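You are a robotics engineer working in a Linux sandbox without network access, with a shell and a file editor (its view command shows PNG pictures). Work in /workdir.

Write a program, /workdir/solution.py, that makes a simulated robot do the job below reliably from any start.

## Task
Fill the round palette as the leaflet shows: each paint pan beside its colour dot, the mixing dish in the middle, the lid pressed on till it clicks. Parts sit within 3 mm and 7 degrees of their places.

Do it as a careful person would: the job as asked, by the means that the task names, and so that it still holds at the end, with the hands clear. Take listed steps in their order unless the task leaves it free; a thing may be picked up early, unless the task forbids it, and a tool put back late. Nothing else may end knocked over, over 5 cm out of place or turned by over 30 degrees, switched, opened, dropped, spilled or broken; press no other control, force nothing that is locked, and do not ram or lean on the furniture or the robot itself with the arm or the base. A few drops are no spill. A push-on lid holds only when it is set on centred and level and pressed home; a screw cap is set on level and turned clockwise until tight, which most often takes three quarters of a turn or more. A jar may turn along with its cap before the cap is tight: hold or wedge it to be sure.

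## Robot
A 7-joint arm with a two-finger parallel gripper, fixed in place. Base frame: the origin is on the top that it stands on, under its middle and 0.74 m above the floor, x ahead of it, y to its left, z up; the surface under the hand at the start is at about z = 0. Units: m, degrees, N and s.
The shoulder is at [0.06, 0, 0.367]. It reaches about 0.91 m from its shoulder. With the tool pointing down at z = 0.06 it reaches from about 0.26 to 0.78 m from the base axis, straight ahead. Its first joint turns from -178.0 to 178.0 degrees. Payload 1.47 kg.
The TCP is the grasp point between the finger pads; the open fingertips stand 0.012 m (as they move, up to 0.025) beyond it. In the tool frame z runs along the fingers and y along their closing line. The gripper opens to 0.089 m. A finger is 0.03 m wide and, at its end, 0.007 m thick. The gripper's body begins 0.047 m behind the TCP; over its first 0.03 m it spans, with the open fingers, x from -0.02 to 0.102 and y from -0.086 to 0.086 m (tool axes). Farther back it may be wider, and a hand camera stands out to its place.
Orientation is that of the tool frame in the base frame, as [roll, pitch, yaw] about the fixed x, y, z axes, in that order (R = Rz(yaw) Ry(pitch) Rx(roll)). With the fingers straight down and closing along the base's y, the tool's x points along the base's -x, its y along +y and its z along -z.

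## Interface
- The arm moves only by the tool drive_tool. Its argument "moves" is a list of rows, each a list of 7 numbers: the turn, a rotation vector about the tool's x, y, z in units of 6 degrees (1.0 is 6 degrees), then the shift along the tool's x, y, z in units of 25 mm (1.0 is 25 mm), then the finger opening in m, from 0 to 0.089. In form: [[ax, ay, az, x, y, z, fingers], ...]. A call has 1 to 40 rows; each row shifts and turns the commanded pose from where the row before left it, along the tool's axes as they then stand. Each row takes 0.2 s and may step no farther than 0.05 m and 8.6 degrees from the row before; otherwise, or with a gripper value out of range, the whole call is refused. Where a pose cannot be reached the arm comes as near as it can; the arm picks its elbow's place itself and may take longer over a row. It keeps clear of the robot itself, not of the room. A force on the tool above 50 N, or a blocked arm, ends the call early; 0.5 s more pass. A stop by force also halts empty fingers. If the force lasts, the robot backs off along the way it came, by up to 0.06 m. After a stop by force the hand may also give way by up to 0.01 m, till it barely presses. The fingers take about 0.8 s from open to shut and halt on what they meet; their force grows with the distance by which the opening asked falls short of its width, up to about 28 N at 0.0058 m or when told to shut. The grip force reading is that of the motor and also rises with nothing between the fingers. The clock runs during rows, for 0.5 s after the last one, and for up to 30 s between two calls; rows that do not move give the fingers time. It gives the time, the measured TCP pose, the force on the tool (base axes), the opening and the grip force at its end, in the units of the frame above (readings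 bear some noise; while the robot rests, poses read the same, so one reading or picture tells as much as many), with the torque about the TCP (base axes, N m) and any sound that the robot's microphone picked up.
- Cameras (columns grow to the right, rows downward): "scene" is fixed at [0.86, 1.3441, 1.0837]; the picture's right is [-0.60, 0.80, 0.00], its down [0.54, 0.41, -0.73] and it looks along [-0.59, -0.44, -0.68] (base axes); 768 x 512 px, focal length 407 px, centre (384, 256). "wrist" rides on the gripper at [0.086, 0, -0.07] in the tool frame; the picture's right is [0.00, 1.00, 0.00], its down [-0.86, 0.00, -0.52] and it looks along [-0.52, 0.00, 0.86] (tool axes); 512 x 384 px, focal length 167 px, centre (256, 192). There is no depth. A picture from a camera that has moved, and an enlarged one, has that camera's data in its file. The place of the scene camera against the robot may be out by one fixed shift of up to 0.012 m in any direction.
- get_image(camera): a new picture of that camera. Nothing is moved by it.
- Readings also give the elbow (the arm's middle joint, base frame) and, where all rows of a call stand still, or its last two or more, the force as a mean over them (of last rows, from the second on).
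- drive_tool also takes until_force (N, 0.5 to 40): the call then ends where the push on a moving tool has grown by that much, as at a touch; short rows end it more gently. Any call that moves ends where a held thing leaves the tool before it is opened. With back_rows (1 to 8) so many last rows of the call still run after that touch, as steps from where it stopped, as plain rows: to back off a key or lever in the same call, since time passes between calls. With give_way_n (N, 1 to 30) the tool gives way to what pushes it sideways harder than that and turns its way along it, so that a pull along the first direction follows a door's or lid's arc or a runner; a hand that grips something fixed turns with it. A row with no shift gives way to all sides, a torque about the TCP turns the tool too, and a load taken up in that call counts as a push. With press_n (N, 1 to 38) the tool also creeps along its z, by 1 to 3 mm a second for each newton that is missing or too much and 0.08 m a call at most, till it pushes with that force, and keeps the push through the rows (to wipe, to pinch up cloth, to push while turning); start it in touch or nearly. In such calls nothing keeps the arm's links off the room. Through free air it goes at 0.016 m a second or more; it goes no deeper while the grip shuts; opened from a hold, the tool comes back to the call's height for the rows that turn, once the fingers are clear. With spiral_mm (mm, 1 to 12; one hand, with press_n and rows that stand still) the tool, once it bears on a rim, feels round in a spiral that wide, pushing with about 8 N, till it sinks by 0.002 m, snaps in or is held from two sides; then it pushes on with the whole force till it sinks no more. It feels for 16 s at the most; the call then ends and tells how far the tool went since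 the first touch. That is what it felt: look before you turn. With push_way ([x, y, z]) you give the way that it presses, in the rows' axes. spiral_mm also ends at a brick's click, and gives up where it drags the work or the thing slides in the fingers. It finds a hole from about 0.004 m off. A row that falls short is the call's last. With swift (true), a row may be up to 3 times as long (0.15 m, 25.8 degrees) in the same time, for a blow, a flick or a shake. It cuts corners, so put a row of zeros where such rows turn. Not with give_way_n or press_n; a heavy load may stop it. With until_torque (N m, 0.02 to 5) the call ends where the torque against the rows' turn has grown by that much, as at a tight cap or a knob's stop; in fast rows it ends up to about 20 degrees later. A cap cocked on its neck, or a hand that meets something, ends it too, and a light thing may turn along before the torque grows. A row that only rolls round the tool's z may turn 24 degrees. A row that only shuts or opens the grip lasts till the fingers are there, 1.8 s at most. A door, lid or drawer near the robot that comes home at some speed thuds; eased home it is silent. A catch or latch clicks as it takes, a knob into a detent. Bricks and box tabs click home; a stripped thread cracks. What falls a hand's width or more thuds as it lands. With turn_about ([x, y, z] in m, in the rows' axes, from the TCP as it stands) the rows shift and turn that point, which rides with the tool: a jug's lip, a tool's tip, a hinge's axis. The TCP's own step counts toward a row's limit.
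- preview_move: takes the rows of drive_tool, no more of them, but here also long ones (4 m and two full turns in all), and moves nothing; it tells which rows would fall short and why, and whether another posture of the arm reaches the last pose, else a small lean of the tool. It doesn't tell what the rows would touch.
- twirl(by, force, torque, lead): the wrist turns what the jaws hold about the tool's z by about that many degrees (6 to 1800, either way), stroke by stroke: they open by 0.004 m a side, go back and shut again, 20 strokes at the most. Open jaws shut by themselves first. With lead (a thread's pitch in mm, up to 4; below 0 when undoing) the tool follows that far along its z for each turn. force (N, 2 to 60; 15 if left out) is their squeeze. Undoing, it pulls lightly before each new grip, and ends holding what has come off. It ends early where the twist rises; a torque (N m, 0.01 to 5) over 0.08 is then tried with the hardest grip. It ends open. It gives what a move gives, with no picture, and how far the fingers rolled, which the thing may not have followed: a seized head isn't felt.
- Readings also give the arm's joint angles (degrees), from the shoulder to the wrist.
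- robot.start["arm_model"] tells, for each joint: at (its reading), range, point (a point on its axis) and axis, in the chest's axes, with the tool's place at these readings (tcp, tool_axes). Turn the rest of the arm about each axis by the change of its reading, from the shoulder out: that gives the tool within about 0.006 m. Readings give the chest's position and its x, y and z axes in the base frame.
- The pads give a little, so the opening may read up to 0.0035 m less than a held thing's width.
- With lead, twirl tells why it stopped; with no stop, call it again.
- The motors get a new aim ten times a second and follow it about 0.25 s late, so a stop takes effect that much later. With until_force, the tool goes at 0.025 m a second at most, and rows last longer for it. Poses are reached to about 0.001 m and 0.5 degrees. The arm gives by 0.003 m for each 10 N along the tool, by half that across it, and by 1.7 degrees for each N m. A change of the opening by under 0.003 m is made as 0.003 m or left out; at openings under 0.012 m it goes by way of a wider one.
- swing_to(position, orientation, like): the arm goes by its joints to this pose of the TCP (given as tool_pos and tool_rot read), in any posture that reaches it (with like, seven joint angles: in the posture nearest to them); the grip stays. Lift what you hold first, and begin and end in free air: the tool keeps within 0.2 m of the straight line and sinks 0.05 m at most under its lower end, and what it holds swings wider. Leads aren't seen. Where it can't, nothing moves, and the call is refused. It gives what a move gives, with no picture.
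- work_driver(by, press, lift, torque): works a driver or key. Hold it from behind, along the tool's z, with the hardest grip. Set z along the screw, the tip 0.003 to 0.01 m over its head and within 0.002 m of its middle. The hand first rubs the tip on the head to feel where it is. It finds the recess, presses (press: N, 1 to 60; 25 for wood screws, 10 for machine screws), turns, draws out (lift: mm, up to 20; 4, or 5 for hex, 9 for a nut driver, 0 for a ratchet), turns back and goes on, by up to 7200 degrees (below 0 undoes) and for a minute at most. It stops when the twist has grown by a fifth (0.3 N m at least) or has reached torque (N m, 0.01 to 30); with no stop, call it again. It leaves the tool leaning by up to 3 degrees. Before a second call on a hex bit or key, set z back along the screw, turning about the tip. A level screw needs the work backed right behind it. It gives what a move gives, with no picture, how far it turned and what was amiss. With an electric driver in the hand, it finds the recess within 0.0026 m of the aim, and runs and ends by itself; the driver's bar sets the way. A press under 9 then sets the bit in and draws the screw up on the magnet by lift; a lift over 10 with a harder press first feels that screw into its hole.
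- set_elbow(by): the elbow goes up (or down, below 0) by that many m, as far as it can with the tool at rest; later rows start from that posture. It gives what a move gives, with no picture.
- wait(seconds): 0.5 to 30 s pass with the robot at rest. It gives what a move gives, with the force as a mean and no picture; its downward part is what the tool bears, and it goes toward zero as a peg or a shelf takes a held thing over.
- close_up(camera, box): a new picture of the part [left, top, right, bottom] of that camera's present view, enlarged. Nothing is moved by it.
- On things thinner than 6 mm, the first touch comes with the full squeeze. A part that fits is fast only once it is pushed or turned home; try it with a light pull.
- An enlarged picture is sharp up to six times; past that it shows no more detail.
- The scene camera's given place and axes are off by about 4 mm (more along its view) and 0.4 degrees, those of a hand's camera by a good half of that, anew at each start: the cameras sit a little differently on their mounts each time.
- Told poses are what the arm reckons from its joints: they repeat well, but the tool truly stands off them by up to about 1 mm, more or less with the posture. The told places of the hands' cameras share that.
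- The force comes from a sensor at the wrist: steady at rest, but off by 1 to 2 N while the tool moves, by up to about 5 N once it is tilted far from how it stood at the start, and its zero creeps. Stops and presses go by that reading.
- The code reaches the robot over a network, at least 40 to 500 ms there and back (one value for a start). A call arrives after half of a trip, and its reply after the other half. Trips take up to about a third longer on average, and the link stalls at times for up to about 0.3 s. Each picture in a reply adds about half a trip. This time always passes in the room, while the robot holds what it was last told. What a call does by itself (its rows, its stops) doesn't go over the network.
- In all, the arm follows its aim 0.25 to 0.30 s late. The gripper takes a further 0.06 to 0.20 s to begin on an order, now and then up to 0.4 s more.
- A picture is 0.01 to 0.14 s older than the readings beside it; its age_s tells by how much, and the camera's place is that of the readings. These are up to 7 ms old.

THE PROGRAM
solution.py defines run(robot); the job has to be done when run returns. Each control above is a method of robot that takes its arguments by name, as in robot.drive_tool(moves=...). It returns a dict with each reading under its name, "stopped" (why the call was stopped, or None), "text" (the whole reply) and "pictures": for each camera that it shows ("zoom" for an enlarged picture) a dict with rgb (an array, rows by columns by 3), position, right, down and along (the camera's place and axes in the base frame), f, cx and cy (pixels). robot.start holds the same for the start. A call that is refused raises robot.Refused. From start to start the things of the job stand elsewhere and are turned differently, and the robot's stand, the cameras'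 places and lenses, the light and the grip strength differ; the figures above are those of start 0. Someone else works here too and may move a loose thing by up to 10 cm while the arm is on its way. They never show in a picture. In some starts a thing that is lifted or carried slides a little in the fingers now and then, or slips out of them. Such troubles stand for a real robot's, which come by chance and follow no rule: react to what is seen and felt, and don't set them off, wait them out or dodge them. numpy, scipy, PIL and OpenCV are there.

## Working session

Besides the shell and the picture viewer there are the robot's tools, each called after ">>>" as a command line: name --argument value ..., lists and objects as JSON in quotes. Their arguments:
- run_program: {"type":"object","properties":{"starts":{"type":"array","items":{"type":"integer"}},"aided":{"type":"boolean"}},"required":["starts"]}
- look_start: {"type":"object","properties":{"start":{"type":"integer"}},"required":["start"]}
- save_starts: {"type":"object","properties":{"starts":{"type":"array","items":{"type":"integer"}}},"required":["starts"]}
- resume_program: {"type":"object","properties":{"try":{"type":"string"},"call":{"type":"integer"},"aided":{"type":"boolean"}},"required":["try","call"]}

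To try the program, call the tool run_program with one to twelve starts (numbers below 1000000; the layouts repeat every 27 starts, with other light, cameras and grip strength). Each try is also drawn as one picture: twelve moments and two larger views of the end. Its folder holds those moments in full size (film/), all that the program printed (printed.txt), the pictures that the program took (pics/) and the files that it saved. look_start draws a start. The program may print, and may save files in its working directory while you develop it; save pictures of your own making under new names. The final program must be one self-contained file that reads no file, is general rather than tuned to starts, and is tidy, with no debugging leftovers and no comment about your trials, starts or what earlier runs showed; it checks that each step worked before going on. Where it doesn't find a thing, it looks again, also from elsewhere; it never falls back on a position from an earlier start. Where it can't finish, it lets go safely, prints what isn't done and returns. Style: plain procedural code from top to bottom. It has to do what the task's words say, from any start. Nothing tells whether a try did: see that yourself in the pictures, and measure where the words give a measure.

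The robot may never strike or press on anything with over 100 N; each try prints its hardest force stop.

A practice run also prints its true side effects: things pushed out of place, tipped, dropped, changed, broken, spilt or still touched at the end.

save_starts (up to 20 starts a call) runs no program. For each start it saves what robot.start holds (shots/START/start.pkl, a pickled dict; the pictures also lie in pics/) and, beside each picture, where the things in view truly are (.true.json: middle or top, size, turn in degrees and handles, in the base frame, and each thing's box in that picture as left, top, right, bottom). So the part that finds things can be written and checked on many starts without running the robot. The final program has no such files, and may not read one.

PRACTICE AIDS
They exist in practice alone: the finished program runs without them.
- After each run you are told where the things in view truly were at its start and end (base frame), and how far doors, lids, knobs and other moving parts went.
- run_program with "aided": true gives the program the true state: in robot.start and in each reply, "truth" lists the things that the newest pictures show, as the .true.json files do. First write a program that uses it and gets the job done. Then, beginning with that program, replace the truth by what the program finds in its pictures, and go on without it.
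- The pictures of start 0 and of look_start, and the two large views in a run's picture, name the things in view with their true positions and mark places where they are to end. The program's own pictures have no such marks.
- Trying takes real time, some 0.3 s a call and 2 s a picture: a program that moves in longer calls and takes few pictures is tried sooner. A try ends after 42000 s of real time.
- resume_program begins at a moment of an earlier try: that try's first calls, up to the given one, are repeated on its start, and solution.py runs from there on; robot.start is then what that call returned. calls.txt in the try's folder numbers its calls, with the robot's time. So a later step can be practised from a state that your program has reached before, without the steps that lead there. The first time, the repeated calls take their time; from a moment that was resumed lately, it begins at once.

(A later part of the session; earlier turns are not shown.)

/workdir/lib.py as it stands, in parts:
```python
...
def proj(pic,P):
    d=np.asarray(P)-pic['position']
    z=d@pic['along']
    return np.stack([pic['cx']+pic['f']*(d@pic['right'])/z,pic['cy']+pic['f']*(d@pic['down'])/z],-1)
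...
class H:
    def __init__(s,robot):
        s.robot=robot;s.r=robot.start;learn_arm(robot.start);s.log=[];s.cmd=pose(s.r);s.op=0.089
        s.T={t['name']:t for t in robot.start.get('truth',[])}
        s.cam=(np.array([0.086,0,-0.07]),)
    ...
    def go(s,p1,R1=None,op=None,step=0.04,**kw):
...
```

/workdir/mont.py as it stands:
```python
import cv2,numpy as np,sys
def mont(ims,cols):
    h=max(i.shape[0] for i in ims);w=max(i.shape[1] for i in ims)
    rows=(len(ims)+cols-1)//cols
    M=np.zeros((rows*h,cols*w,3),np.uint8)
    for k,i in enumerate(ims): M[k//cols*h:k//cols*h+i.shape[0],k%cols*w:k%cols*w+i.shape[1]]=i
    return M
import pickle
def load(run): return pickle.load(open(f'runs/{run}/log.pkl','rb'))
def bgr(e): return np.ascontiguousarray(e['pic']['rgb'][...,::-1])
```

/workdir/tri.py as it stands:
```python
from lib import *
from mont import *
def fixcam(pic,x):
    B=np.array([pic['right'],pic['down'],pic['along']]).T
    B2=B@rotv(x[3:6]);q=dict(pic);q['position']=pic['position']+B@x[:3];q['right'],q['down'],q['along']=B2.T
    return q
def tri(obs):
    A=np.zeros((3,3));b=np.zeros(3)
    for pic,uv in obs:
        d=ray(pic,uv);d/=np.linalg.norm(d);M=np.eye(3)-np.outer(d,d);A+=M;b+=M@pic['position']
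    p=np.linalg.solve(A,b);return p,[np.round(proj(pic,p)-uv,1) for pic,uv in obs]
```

View /workdir/m1.png

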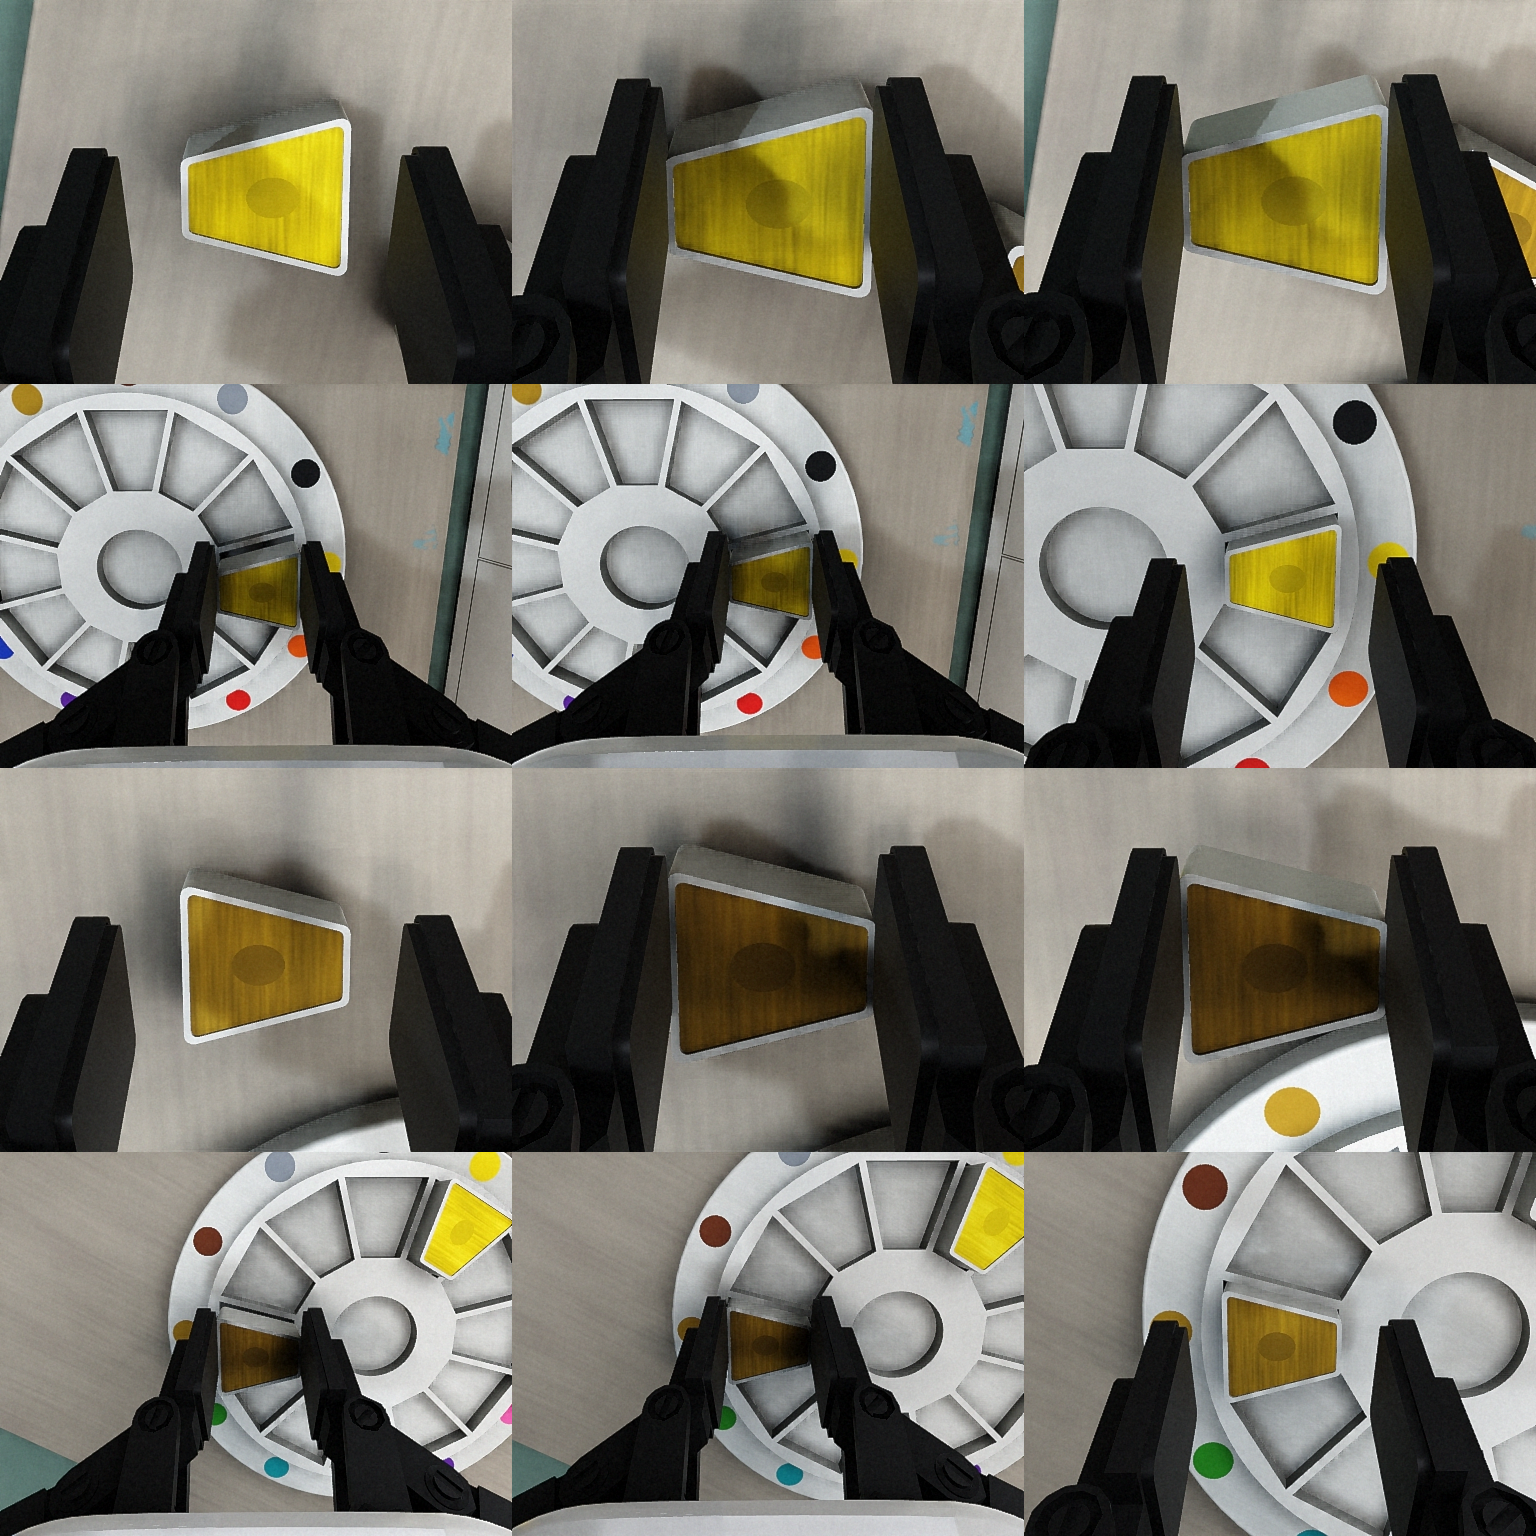

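View /workdir/m2.png

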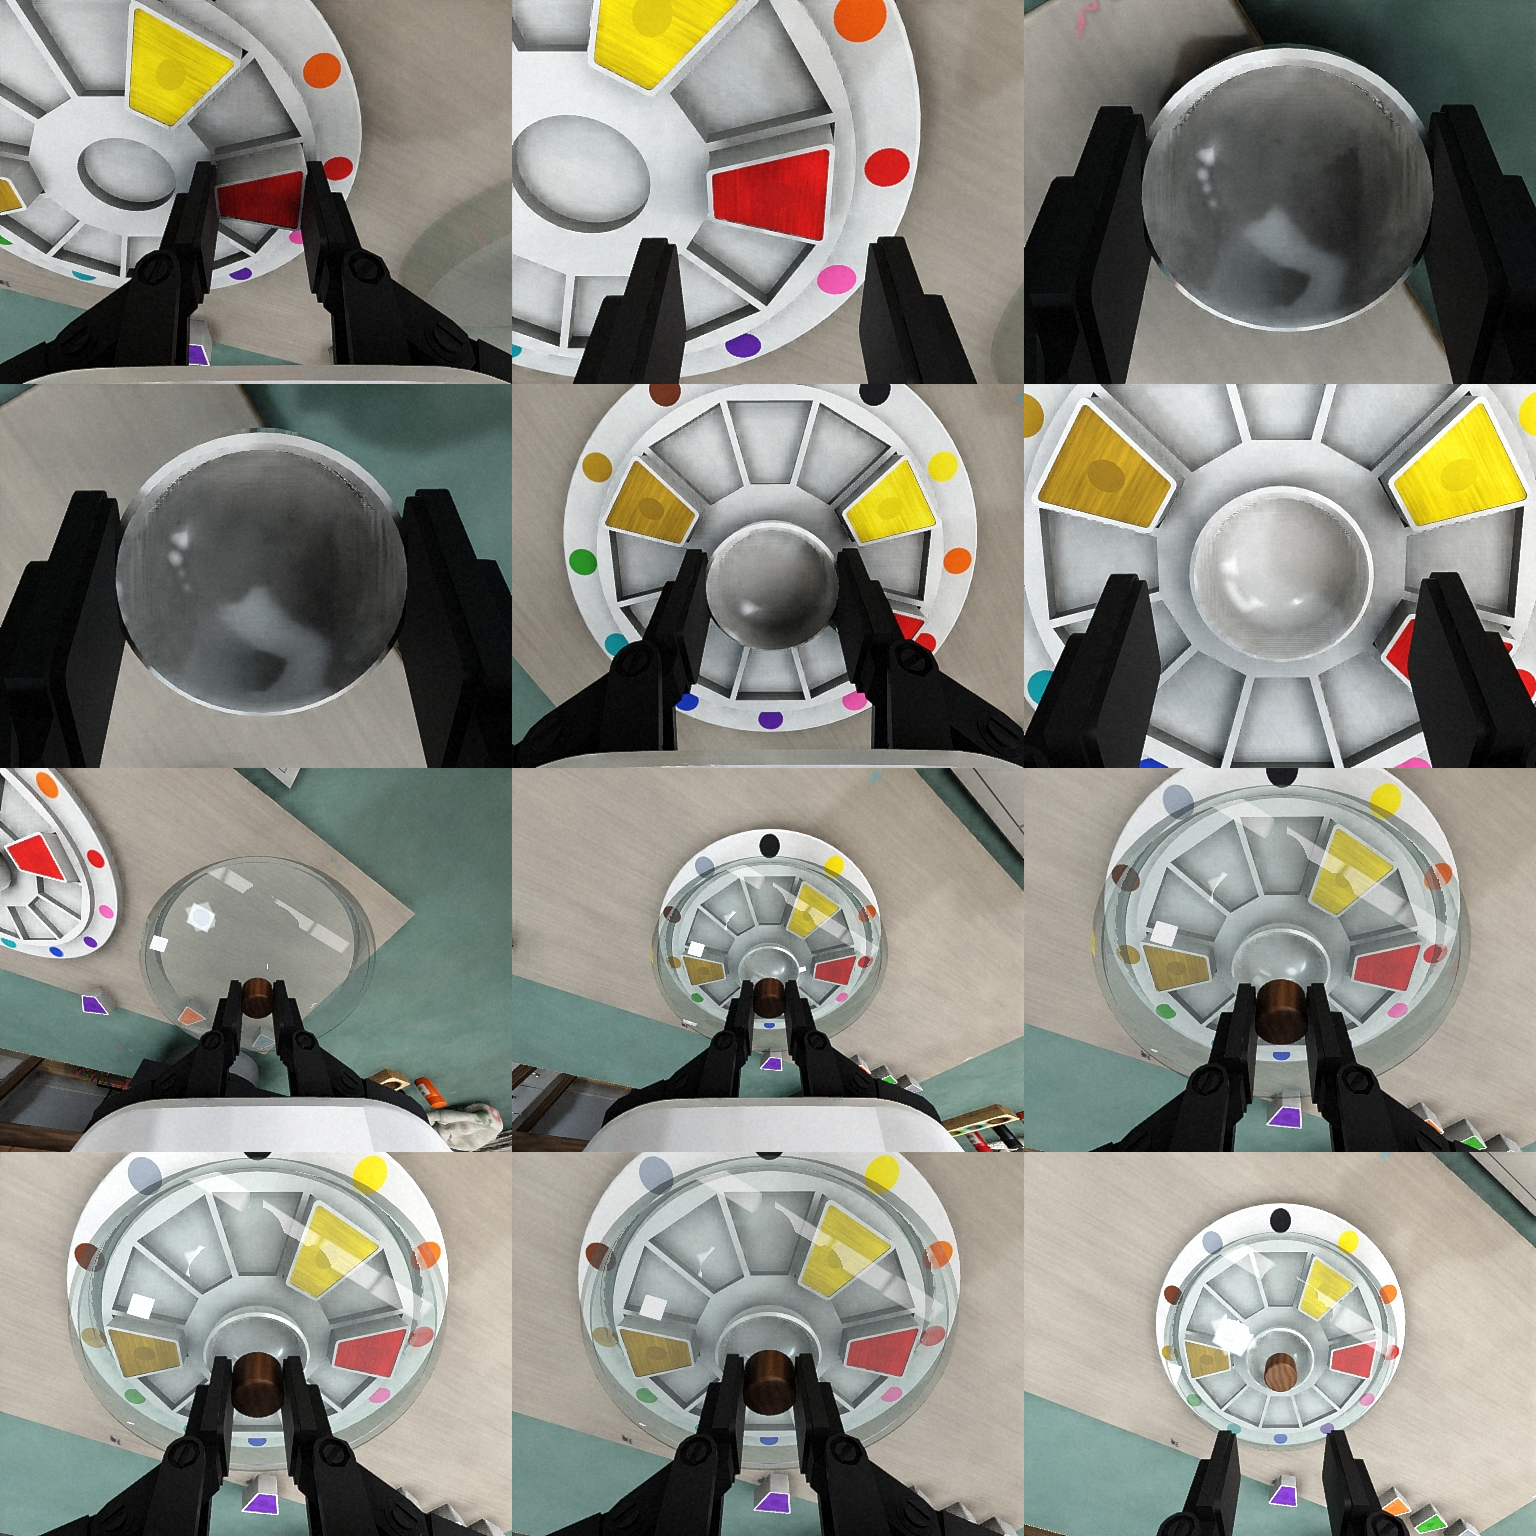

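```bash
cd /workdir; tail -25 runs/009_start11/calls.txt
```

```text
82 89.8 s drive_tool
83 89.9 s get_image
84 91.1 s wait
85 93.1 s drive_tool
86 94.0 s drive_tool
87 94.1 s get_image
88 94.2 s close_up
89 97.8 s drive_tool
90 97.8 s close_up
91 98.6 s drive_tool
92 99.5 s drive_tool
93 100.3 s drive_tool
94 101.1 s drive_tool
95 101.9 s drive_tool
96 102.7 s drive_tool
97 103.5 s drive_tool
98 104.3 s drive_tool
99 105.1 s drive_tool
100 105.9 s drive_tool
101 106.7 s drive_tool
102 107.5 s drive_tool
103 107.6 s close_up
104 110.1 s drive_tool
105 111.5 s drive_tool
106 111.5 s close_up
```

```bash
cd /workdir; cat > ex.py <<'E'
def run(robot):
    h=H(robot);h.op=0.012
    def lid(r):
        print([t for t in robot.get_image(camera='wrist')['truth'] if 'lid' in t['name']])
        print('   ',[l for l in r['text'].split('\n') if not l.split(':')[0] in('time','tool_pos','tool_rot','wrist_force','moment','opening','grasp_force','joint angles','elbow','chest position','chest axes')])
    p=h.cmd[0].copy();print(p)
    for k in range(8):
        r=h.go(p-[0,0,0.005+0.001*k])
    lid(r)
    r=h.go(p-[0,0,0.016],step=0.001,until_force=4);lid(r)
    p=h.cmd[0].copy()
    r=h.go(p+[0,0,0.003],step=0.001);lid(r)
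    r=h.go(p,step=0.001);lid(r)
    for k in range(10,19):
        r=h.go(p-[0,0,0.001*k],step=0.001)
        if r['wrist_force'][2]>42 or r['stopped']: break
    lid(r)
    r=h.go(p,step=0.002);lid(r)
    r=h.go(p+[0,0,0.002],step=0.001);lid(r)
    r=h.go(p,step=0.002);lid(r)
    h.go(p,op=0.04);h.go(p+[0,0,0.05])
E
cat lib.py ex.py > solution.py; sed -i "s/learn_arm(robot.start);/learn_arm(robot.start) if 'arm_model' in robot.start else print(robot.start.keys());/" solution.py
```

```text
(no output)
```

>>> resume_program --try "009_start11" --call 86 --aided true

```text
start 11: the program ran to its end; ended at 123 s after 33 calls; force stops 0; side effects: none; picture: runs/010_start11/film.png
truly, at the start (base frame, m): yellow paint pan middle [0.495, -0.193, 0.018], turned -168.0 degrees; orange paint pan middle [0.105, -0.188, 0.018], turned 160.0 degrees; red paint pan middle [0.575, -0.278, 0.018], turned -175.0 degrees; pink paint pan middle [0.707, -0.197, 0.018], turned 8.0 degrees; purple paint pan middle [0.235, -0.145, 0.018], turned 19.0 degrees; blue paint pan middle [0.473, -0.425, 0.018], turned 123.0 degrees; teal paint pan middle [0.575, -0.193, 0.018], turned -168.0 degrees; green paint pan middle [0.04, -0.188, 0.018], turned 160.0 degrees; gold paint pan middle [0.477, -0.252, 0.018], turned -3.0 degrees; brown paint pan middle [0.646, -0.255, 0.018], turned -32.0 degrees; grey paint pan middle [-0.025, -0.188, 0.018], turned 172.0 degrees; black paint pan middle [0.57, -0.379, 0.018], turned -105.0 degrees; mixing dish middle [0.672, -0.457, 0.02], turned 76.0 degrees; clear palette lid middle [0.075, -0.343, 0.033], turned 180.0 degrees; round palette middle [0.33, -0.298, 0.018], turned -180.0 degrees; palette board middle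 [0.33, -0.298, 0.005], turned -180.0 degrees
truly, at the end (base frame, m): yellow paint pan middle [0.33, -0.356, 0.029], turned 179.0 degrees; orange paint pan middle [0.105, -0.188, 0.018], turned 160.0 degrees; red paint pan middle [0.279, -0.326, 0.029], turned 120.0 degrees; pink paint pan middle [0.707, -0.197, 0.018], turned 8.0 degrees; purple paint pan middle [0.235, -0.145, 0.018], turned 19.0 degrees; blue paint pan middle [0.473, -0.425, 0.018], turned 123.0 degrees; teal paint pan middle [0.575, -0.193, 0.018], turned -168.0 degrees; green paint pan middle [0.04, -0.188, 0.018], turned 160.0 degrees; gold paint pan middle [0.381, -0.268, 0.029], turned -60.0 degrees; brown paint pan middle [0.646, -0.255, 0.018], turned -32.0 degrees; grey paint pan middle [-0.025, -0.188, 0.018], turned 172.0 degrees; black paint pan middle [0.57, -0.379, 0.018], turned -105.0 degrees; mixing dish middle [0.33, -0.297, 0.031], turned 75.0 degrees; clear palette lid middle [0.33, -0.297, 0.044], turned -180.0 degrees; round palette middle [0.33, -0.297, 0.018], turned -180.0 degrees; palette board middle [0.33, -0.298, 0.005], turned -180.0 degrees
0.2997, 0.0802] F [-7.8, 9.2, 29.3] op 0.0238 27.7 q [-62, 20, 12, 142, -13, 19, 22] None {'heard': 'snap'}
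err [-0.1 -0.4 12.5] [ 0.   0.4 -0. ] go 111.4 [0.3305, -0.2999, 0.0799] F [-8.1, 9.2, 30.9] op 0.0238 28.1 q [-62, 20, 12, 142, -13, 19, 22] None {}
err [ 0.2 -0.5 12.1] [ 0.   0.4 -0. ] go 112.4 [0.3308, -0.3, 0.0785] F [-7.6, 9.0, 31.2] op 0.0238 28.0 q [-62, 20, 12, 142, -13, 19, 22] None {}
err [ 0.3 -0.7 12.7] [-0.1  0.2 -0. ] go 113.4 [0.3309, -0.3002, 0.0781] F [-6.9, 8.2, 32.1] op 0.0238 27.6 q [-62, 20, 12, 142, -13, 19, 22] None {}
err [ 0.4 -0.7 13.7] [-0.1  0.2 -0. ] go 114.4 [0.331, -0.3002, 0.0781] F [-7.5, 8.5, 32.9] op 0.0238 28.0 q [-62, 20, 12, 142, -13, 19, 22] None {}
err [ 0.6 -1.4 13.6] [-0.1  0.2 -0.1] go 115.4 [0.3312, -0.3009, 0.077] F [-6.7, 7.7, 31.6] op 0.0238 27.7 q [-62, 20, 12, 142, -13, 18, 22] None {}
[{'name': 'clear palette lid', 'centre': [0.331, -0.299, 0.044], 'size': [0.178, 0.178, 0.048], 'yaw': -180.0, 'tilt': 0, 'foot_top_z': [0.02, 0.068]}]
    ["joints allow a turn about the tool's z of: [210.0, -230.0]"]
err [-0.6  1.1 -3.1] [ 0.2  0.2 -0. ] go 117.9 [0.33, -0.2984, 0.0783] F [0.4, 0.0, -9.8] op 0.0238 28.3 q [-62, 20, 12, 142, -12, 19, 21] None {}
[{'name': 'clear palette lid', 'centre': [0.329, -0.296, 0.045], 'size': [0.178, 0.178, 0.048], 'yaw': -180.0, 'tilt': 0, 'foot_top_z': [0.021, 0.07]}]
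    ["joints allow a turn about the tool's z of: [210.0, -230.0]"]
err [-0.1  0.3 -2.2] [ 0.   0.1 -0. ] go 119.2 [0.3305, -0.2992, 0.0812] F [0.1, 0.2, -10.0] op 0.0238 27.7 q [-62, 19, 12, 142, -12, 19, 21] None {}
[{'name': 'clear palette lid', 'centre': [0.33, -0.297, 0.048], 'size': [0.178, 0.178, 0.048], 'yaw': -180.0, 'tilt': 0, 'foot_top_z': [0.024, 0.073]}]
    ["joints allow a turn about the tool's z of: [210.0, -230.0]"]
err [-0.6  0.7 -3. ] [ 0.1  0.2 -0. ] go 120.3 [0.33, -0.2988, 0.0784] F [0.2, 0.2, -10.0] op 0.0238 27.8 q [-62, 20, 12, 142, -12, 19, 21] None {}
[{'name': 'clear palette lid', 'centre': [0.329, -0.297, 0.046], 'size': [0.178, 0.178, 0.048], 'yaw': -180.0, 'tilt': 0, 'foot_top_z': [0.021, 0.07]}]
    ["joints allow a turn about the tool's z of: [210.0, -230.0]"]
err [-0.4  0.6 -2.8] [ 0.   0.1 -0. ] go 122.0 [0.3302, -0.2989, 0.0786] F [0.4, 0.0, -0.2] op 0.0398 0.0 q [-62, 20, 12, 142, -12, 18, 21] None {'mean force': [0.23, 0.25, -1.71]}
err [0.5 0.7 0.2] [-0.   0.1 -0. ] go 123.0 [0.3311, -0.2988, 0.1316] F [-0.2, -0.3, 0.1] op 0.0398 0.0 q [-64, 10, 16, 143, -6, 27, 16] None {}
```

```bash
cd /workdir; cut -c1-250 runs/010*/printed.txt | grep -v "joints allow a turn about the tool's z of: [^,]*, [^,]*\"\]$" | sed "s/'size': [^]]*\], //"
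```

```text
[ 0.3306 -0.2995  0.0934]
err [0.1 0.2 0.2] [0. 0. 0.] go 94.8 [0.3307, -0.2993, 0.0886] F [0.2, 0.0, -1.2] op 0.0238 28.0 q [-63, 18, 13, 143, -12, 20, 21] None {}
err [-0.3 -0.1  0.6] [0. 0. 0.] go 95.7 [0.3303, -0.2996, 0.088] F [0.0, 0.2, -1.2] op 0.0238 28.0 q [-63, 18, 13, 143, -12, 20, 21] None {}
err [-0.2  0.1 -0.3] [0. 0. 0.] go 96.5 [0.3304, -0.2994, 0.0861] F [0.1, 0.3, -1.3] op 0.0238 28.0 q [-63, 18, 13, 143, -12, 20, 21] None {}
err [-0.2  0.   0.4] [-0.   0.1 -0. ] go 97.3 [0.3304, -0.2995, 0.0858] F [0.1, 0.0, -1.3] op 0.0238 27.9 q [-63, 18, 13, 143, -12, 20, 21] None {}
err [-0.3  0.   0.2] [-0.   0.1 -0. ] go 98.1 [0.3303, -0.2995, 0.0846] F [0.2, 0.1, -1.2] op 0.0238 27.6 q [-63, 19, 13, 142, -12, 19, 21] None {}
err [-0.3 -0.1  0.7] [0. 0. 0.] go 98.9 [0.3303, -0.2996, 0.0841] F [0.6, 0.3, -1.0] op 0.0238 28.0 q [-63, 19, 13, 142, -12, 19, 21] None {}
err [-0.3  0.1 -0.2] [-0.   0.1 -0. ] go 99.7 [0.3303, -0.2994, 0.0822] F [0.1, 0.5, -1.3] op 0.0238 28.2 q [-63, 19, 13, 142, -12, 19, 21] None {}
err [-0.3  0.1  0.5] [-0.   0.1 -0. ] go 100.5 [0.3303, -0.2994, 0.0819] F [0.1, 0.3, -1.1] op 0.0238 27.9 q [-63, 19, 13, 142, -12, 19, 21] None {}
[{'name': 'clear palette lid', 'centre': [0.33, -0.298, 0.046], 'yaw': -180.0, 'tilt': 0, 'foot_top_z': [0.022, 0.07]}]
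err [-0.4  0.   4. ] [0. 0. 0.] go 101.7 [0.3302, -0.2995, 0.0814] F [0.1, 0.4, 0.3] op 0.0238 28.1 q [-62, 19, 13, 142, -12, 19, 21] stopped in row 3: the force on the tool changed by as much as was aske {}
[{'name': 'clear palette lid', 'centre': [0.33, -0.298, 0.045], 'yaw': -180.0, 'tilt': 0, 'foot_top_z': [0.021, 0.069]}]
    ["joints allow a turn about the tool's z of: [210.0, -230.0]", "stopped in row 3: the force on the tool changed by as much as was asked; the commanded pose now lies on the row's line, as far along as the tool got"]
err [-0.8  0.3 -0.6] [0. 0. 0.] go 103.2 [0.3298, -0.2992, 0.0838] F [0.1, 0.2, -1.3] op 0.0238 27.6 q [-63, 19, 13, 143, -12, 19, 21] None {}
[{'name': 'clear palette lid', 'centre': [0.33, -0.298, 0.048], 'yaw': -180.0, 'tilt': 0, 'foot_top_z': [0.024, 0.072]}]
err [-0.4  0.2  0.5] [-0.   0.1 -0. ] go 104.7 [0.3302, -0.2993, 0.0819] F [0.3, 0.1, -1.0] op 0.0238 28.3 q [-62, 19, 12, 142, -12, 19, 21] None {}
[{'name': 'clear palette lid', 'centre': [0.33, -0.298, 0.046], 'yaw': -180.0, 'tilt': 0, 'foot_top_z': [0.021, 0.07]}]
err [ 0.1 -0.3 10.1] [ 0.   0.1 -0. ] go 107.4 [0.3307, -0.2998, 0.0815] F [-6.5, 7.2, 23.8] op 0.0238 27.3 q [-62, 19, 12, 142, -12, 19, 21] None {}
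err [ 0.3 -0.4 10.5] [ 0.2  0.3 -0. ] go 108.4 [0.3309, -0.2999, 0.0809] F [-6.7, 7.6, 25.8] op 0.0238 27.9 q [-62, 20, 12, 142, -12, 19, 21] None {}
err [ 0.3 -0.4 11.5] [-0.   0.2 -0. ] go 109.4 [0.3309, -0.2999, 0.0809] F [-6.2, 7.0, 27.3] op 0.0238 28.0 q [-62, 20, 12, 142, -13, 19, 22] None {}
err [-0.2 -0.2 11.8] [ 0.   0.4 -0. ] go 110.4 [0.3304, -0.2997, 0.0802] F [-7.8, 9.2, 29.3] op 0.0238 27.7 q [-62, 20, 12, 142, -13, 19, 22] None {'heard': 'snap'}
err [-0.1 -0.4 12.5] [ 0.   0.4 -0. ] go 111.4 [0.3305, -0.2999, 0.0799] F [-8.1, 9.2, 30.9] op 0.0238 28.1 q [-62, 20, 12, 142, -13, 19, 22] None {}
err [ 0.2 -0.5 12.1] [ 0.   0.4 -0. ] go 112.4 [0.3308, -0.3, 0.0785] F [-7.6, 9.0, 31.2] op 0.0238 28.0 q [-62, 20, 12, 142, -13, 19, 22] None {}
err [ 0.3 -0.7 12.7] [-0.1  0.2 -0. ] go 113.4 [0.3309, -0.3002, 0.0781] F [-6.9, 8.2, 32.1] op 0.0238 27.6 q [-62, 20, 12, 142, -13, 19, 22] None {}
err [ 0.4 -0.7 13.7] [-0.1  0.2 -0. ] go 114.4 [0.331, -0.3002, 0.0781] F [-7.5, 8.5, 32.9] op 0.0238 28.0 q [-62, 20, 12, 142, -13, 19, 22] None {}
err [ 0.6 -1.4 13.6] [-0.1  0.2 -0.1] go 115.4 [0.3312, -0.3009, 0.077] F [-6.7, 7.7, 31.6] op 0.0238 27.7 q [-62, 20, 12, 142, -13, 18, 22] None {}
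[{'name': 'clear palette lid', 'centre': [0.331, -0.299, 0.044], 'yaw': -180.0, 'tilt': 0, 'foot_top_z': [0.02, 0.068]}]
err [-0.6  1.1 -3.1] [ 0.2  0.2 -0. ] go 117.9 [0.33, -0.2984, 0.0783] F [0.4, 0.0, -9.8] op 0.0238 28.3 q [-62, 20, 12, 142, -12, 19, 21] None {}
[{'name': 'clear palette lid', 'centre': [0.329, -0.296, 0.045], 'yaw': -180.0, 'tilt': 0, 'foot_top_z': [0.021, 0.07]}]
err [-0.1  0.3 -2.2] [ 0.   0.1 -0. ] go 119.2 [0.3305, -0.2992, 0.0812] F [0.1, 0.2, -10.0] op 0.0238 27.7 q [-62, 19, 12, 142, -12, 19, 21] None {}
[{'name': 'clear palette lid', 'centre': [0.33, -0.297, 0.048], 'yaw': -180.0, 'tilt': 0, 'foot_top_z': [0.024, 0.073]}]
err [-0.6  0.7 -3. ] [ 0.1  0.2 -0. ] go 120.3 [0.33, -0.2988, 0.0784] F [0.2, 0.2, -10.0] op 0.0238 27.8 q [-62, 20, 12, 142, -12, 19, 21] None {}
[{'name': 'clear palette lid', 'centre': [0.329, -0.297, 0.046], 'yaw': -180.0, 'tilt': 0, 'foot_top_z': [0.021, 0.07]}]
err [-0.4  0.6 -2.8] [ 0.   0.1 -0. ] go 122.0 [0.3302, -0.2989, 0.0786] F [0.4, 0.0, -0.2] op 0.0398 0.0 q [-62, 20, 12, 142, -12, 18, 21] None {'mean force': [0.23, 0.25, -1.71]}
err [0.5 0.7 0.2] [-0.   0.1 -0. ] go 123.0 [0.3311, -0.2988, 0.1316] F [-0.2, -0.3, 0.1] op 0.0398 0.0 q [-64, 10, 16, 143, -6, 27, 16] None {}
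```

```bash
cd /workdir; cat > m_pan.py <<'E'
from tri import *
x=pickle.load(open('x11.pkl','rb'))
L=load('006_start11')
def rect(e,c,yaw,z,half=0.025,res=0.0001):
    pic=fixcam(e['pic'],x[5:]);g=np.arange(-half,half,res)+res/2
    ex=np.array([np.cos(yaw),np.sin(yaw),0]);ey=np.array([-np.sin(yaw),np.cos(yaw),0])
    P=np.r_[c,z]+g[None,:,None]*ex-g[:,None,None]*ey
    uv=(proj(pic,P)-.5).astype(np.float32)
    im=cv2.remap(bgr(e),uv[...,0],uv[...,1],cv2.INTER_CUBIC)
    n=len(g)
    for k in range(0,n,50): im[k,::6]=(0,0,255);im[::6,k]=(0,0,255)
    return im
out=[rect(e,[0.495,-0.194],np.radians(-168),0.0265) for e in L[10:13]]
out+=[rect(e,[0.672,-0.4575],0,0.0315,0.03,0.00012) for e in L[13:15]]
K=load('008_start11')
out+=[rect(e,[0.075,-0.344],0,0.0575) for e in K[1:6:2]]
out+=[rect(K[1],[0.075,-0.344],0,0.0395)]
cv2.imwrite('m1.png',mont(out,3))
out=[rect(K[4],[0.075,-0.344],0,z,0.1,0.0003) for z in (0.0095,0.0395)]+[rect(K[0],[0.075,-0.344],0,z,0.1,0.0003) for z in (0.0095,0.0395)]
cv2.imwrite('m2.png',mont(out,2))
E
python3 m_pan.py
```

```text
(no output)
```

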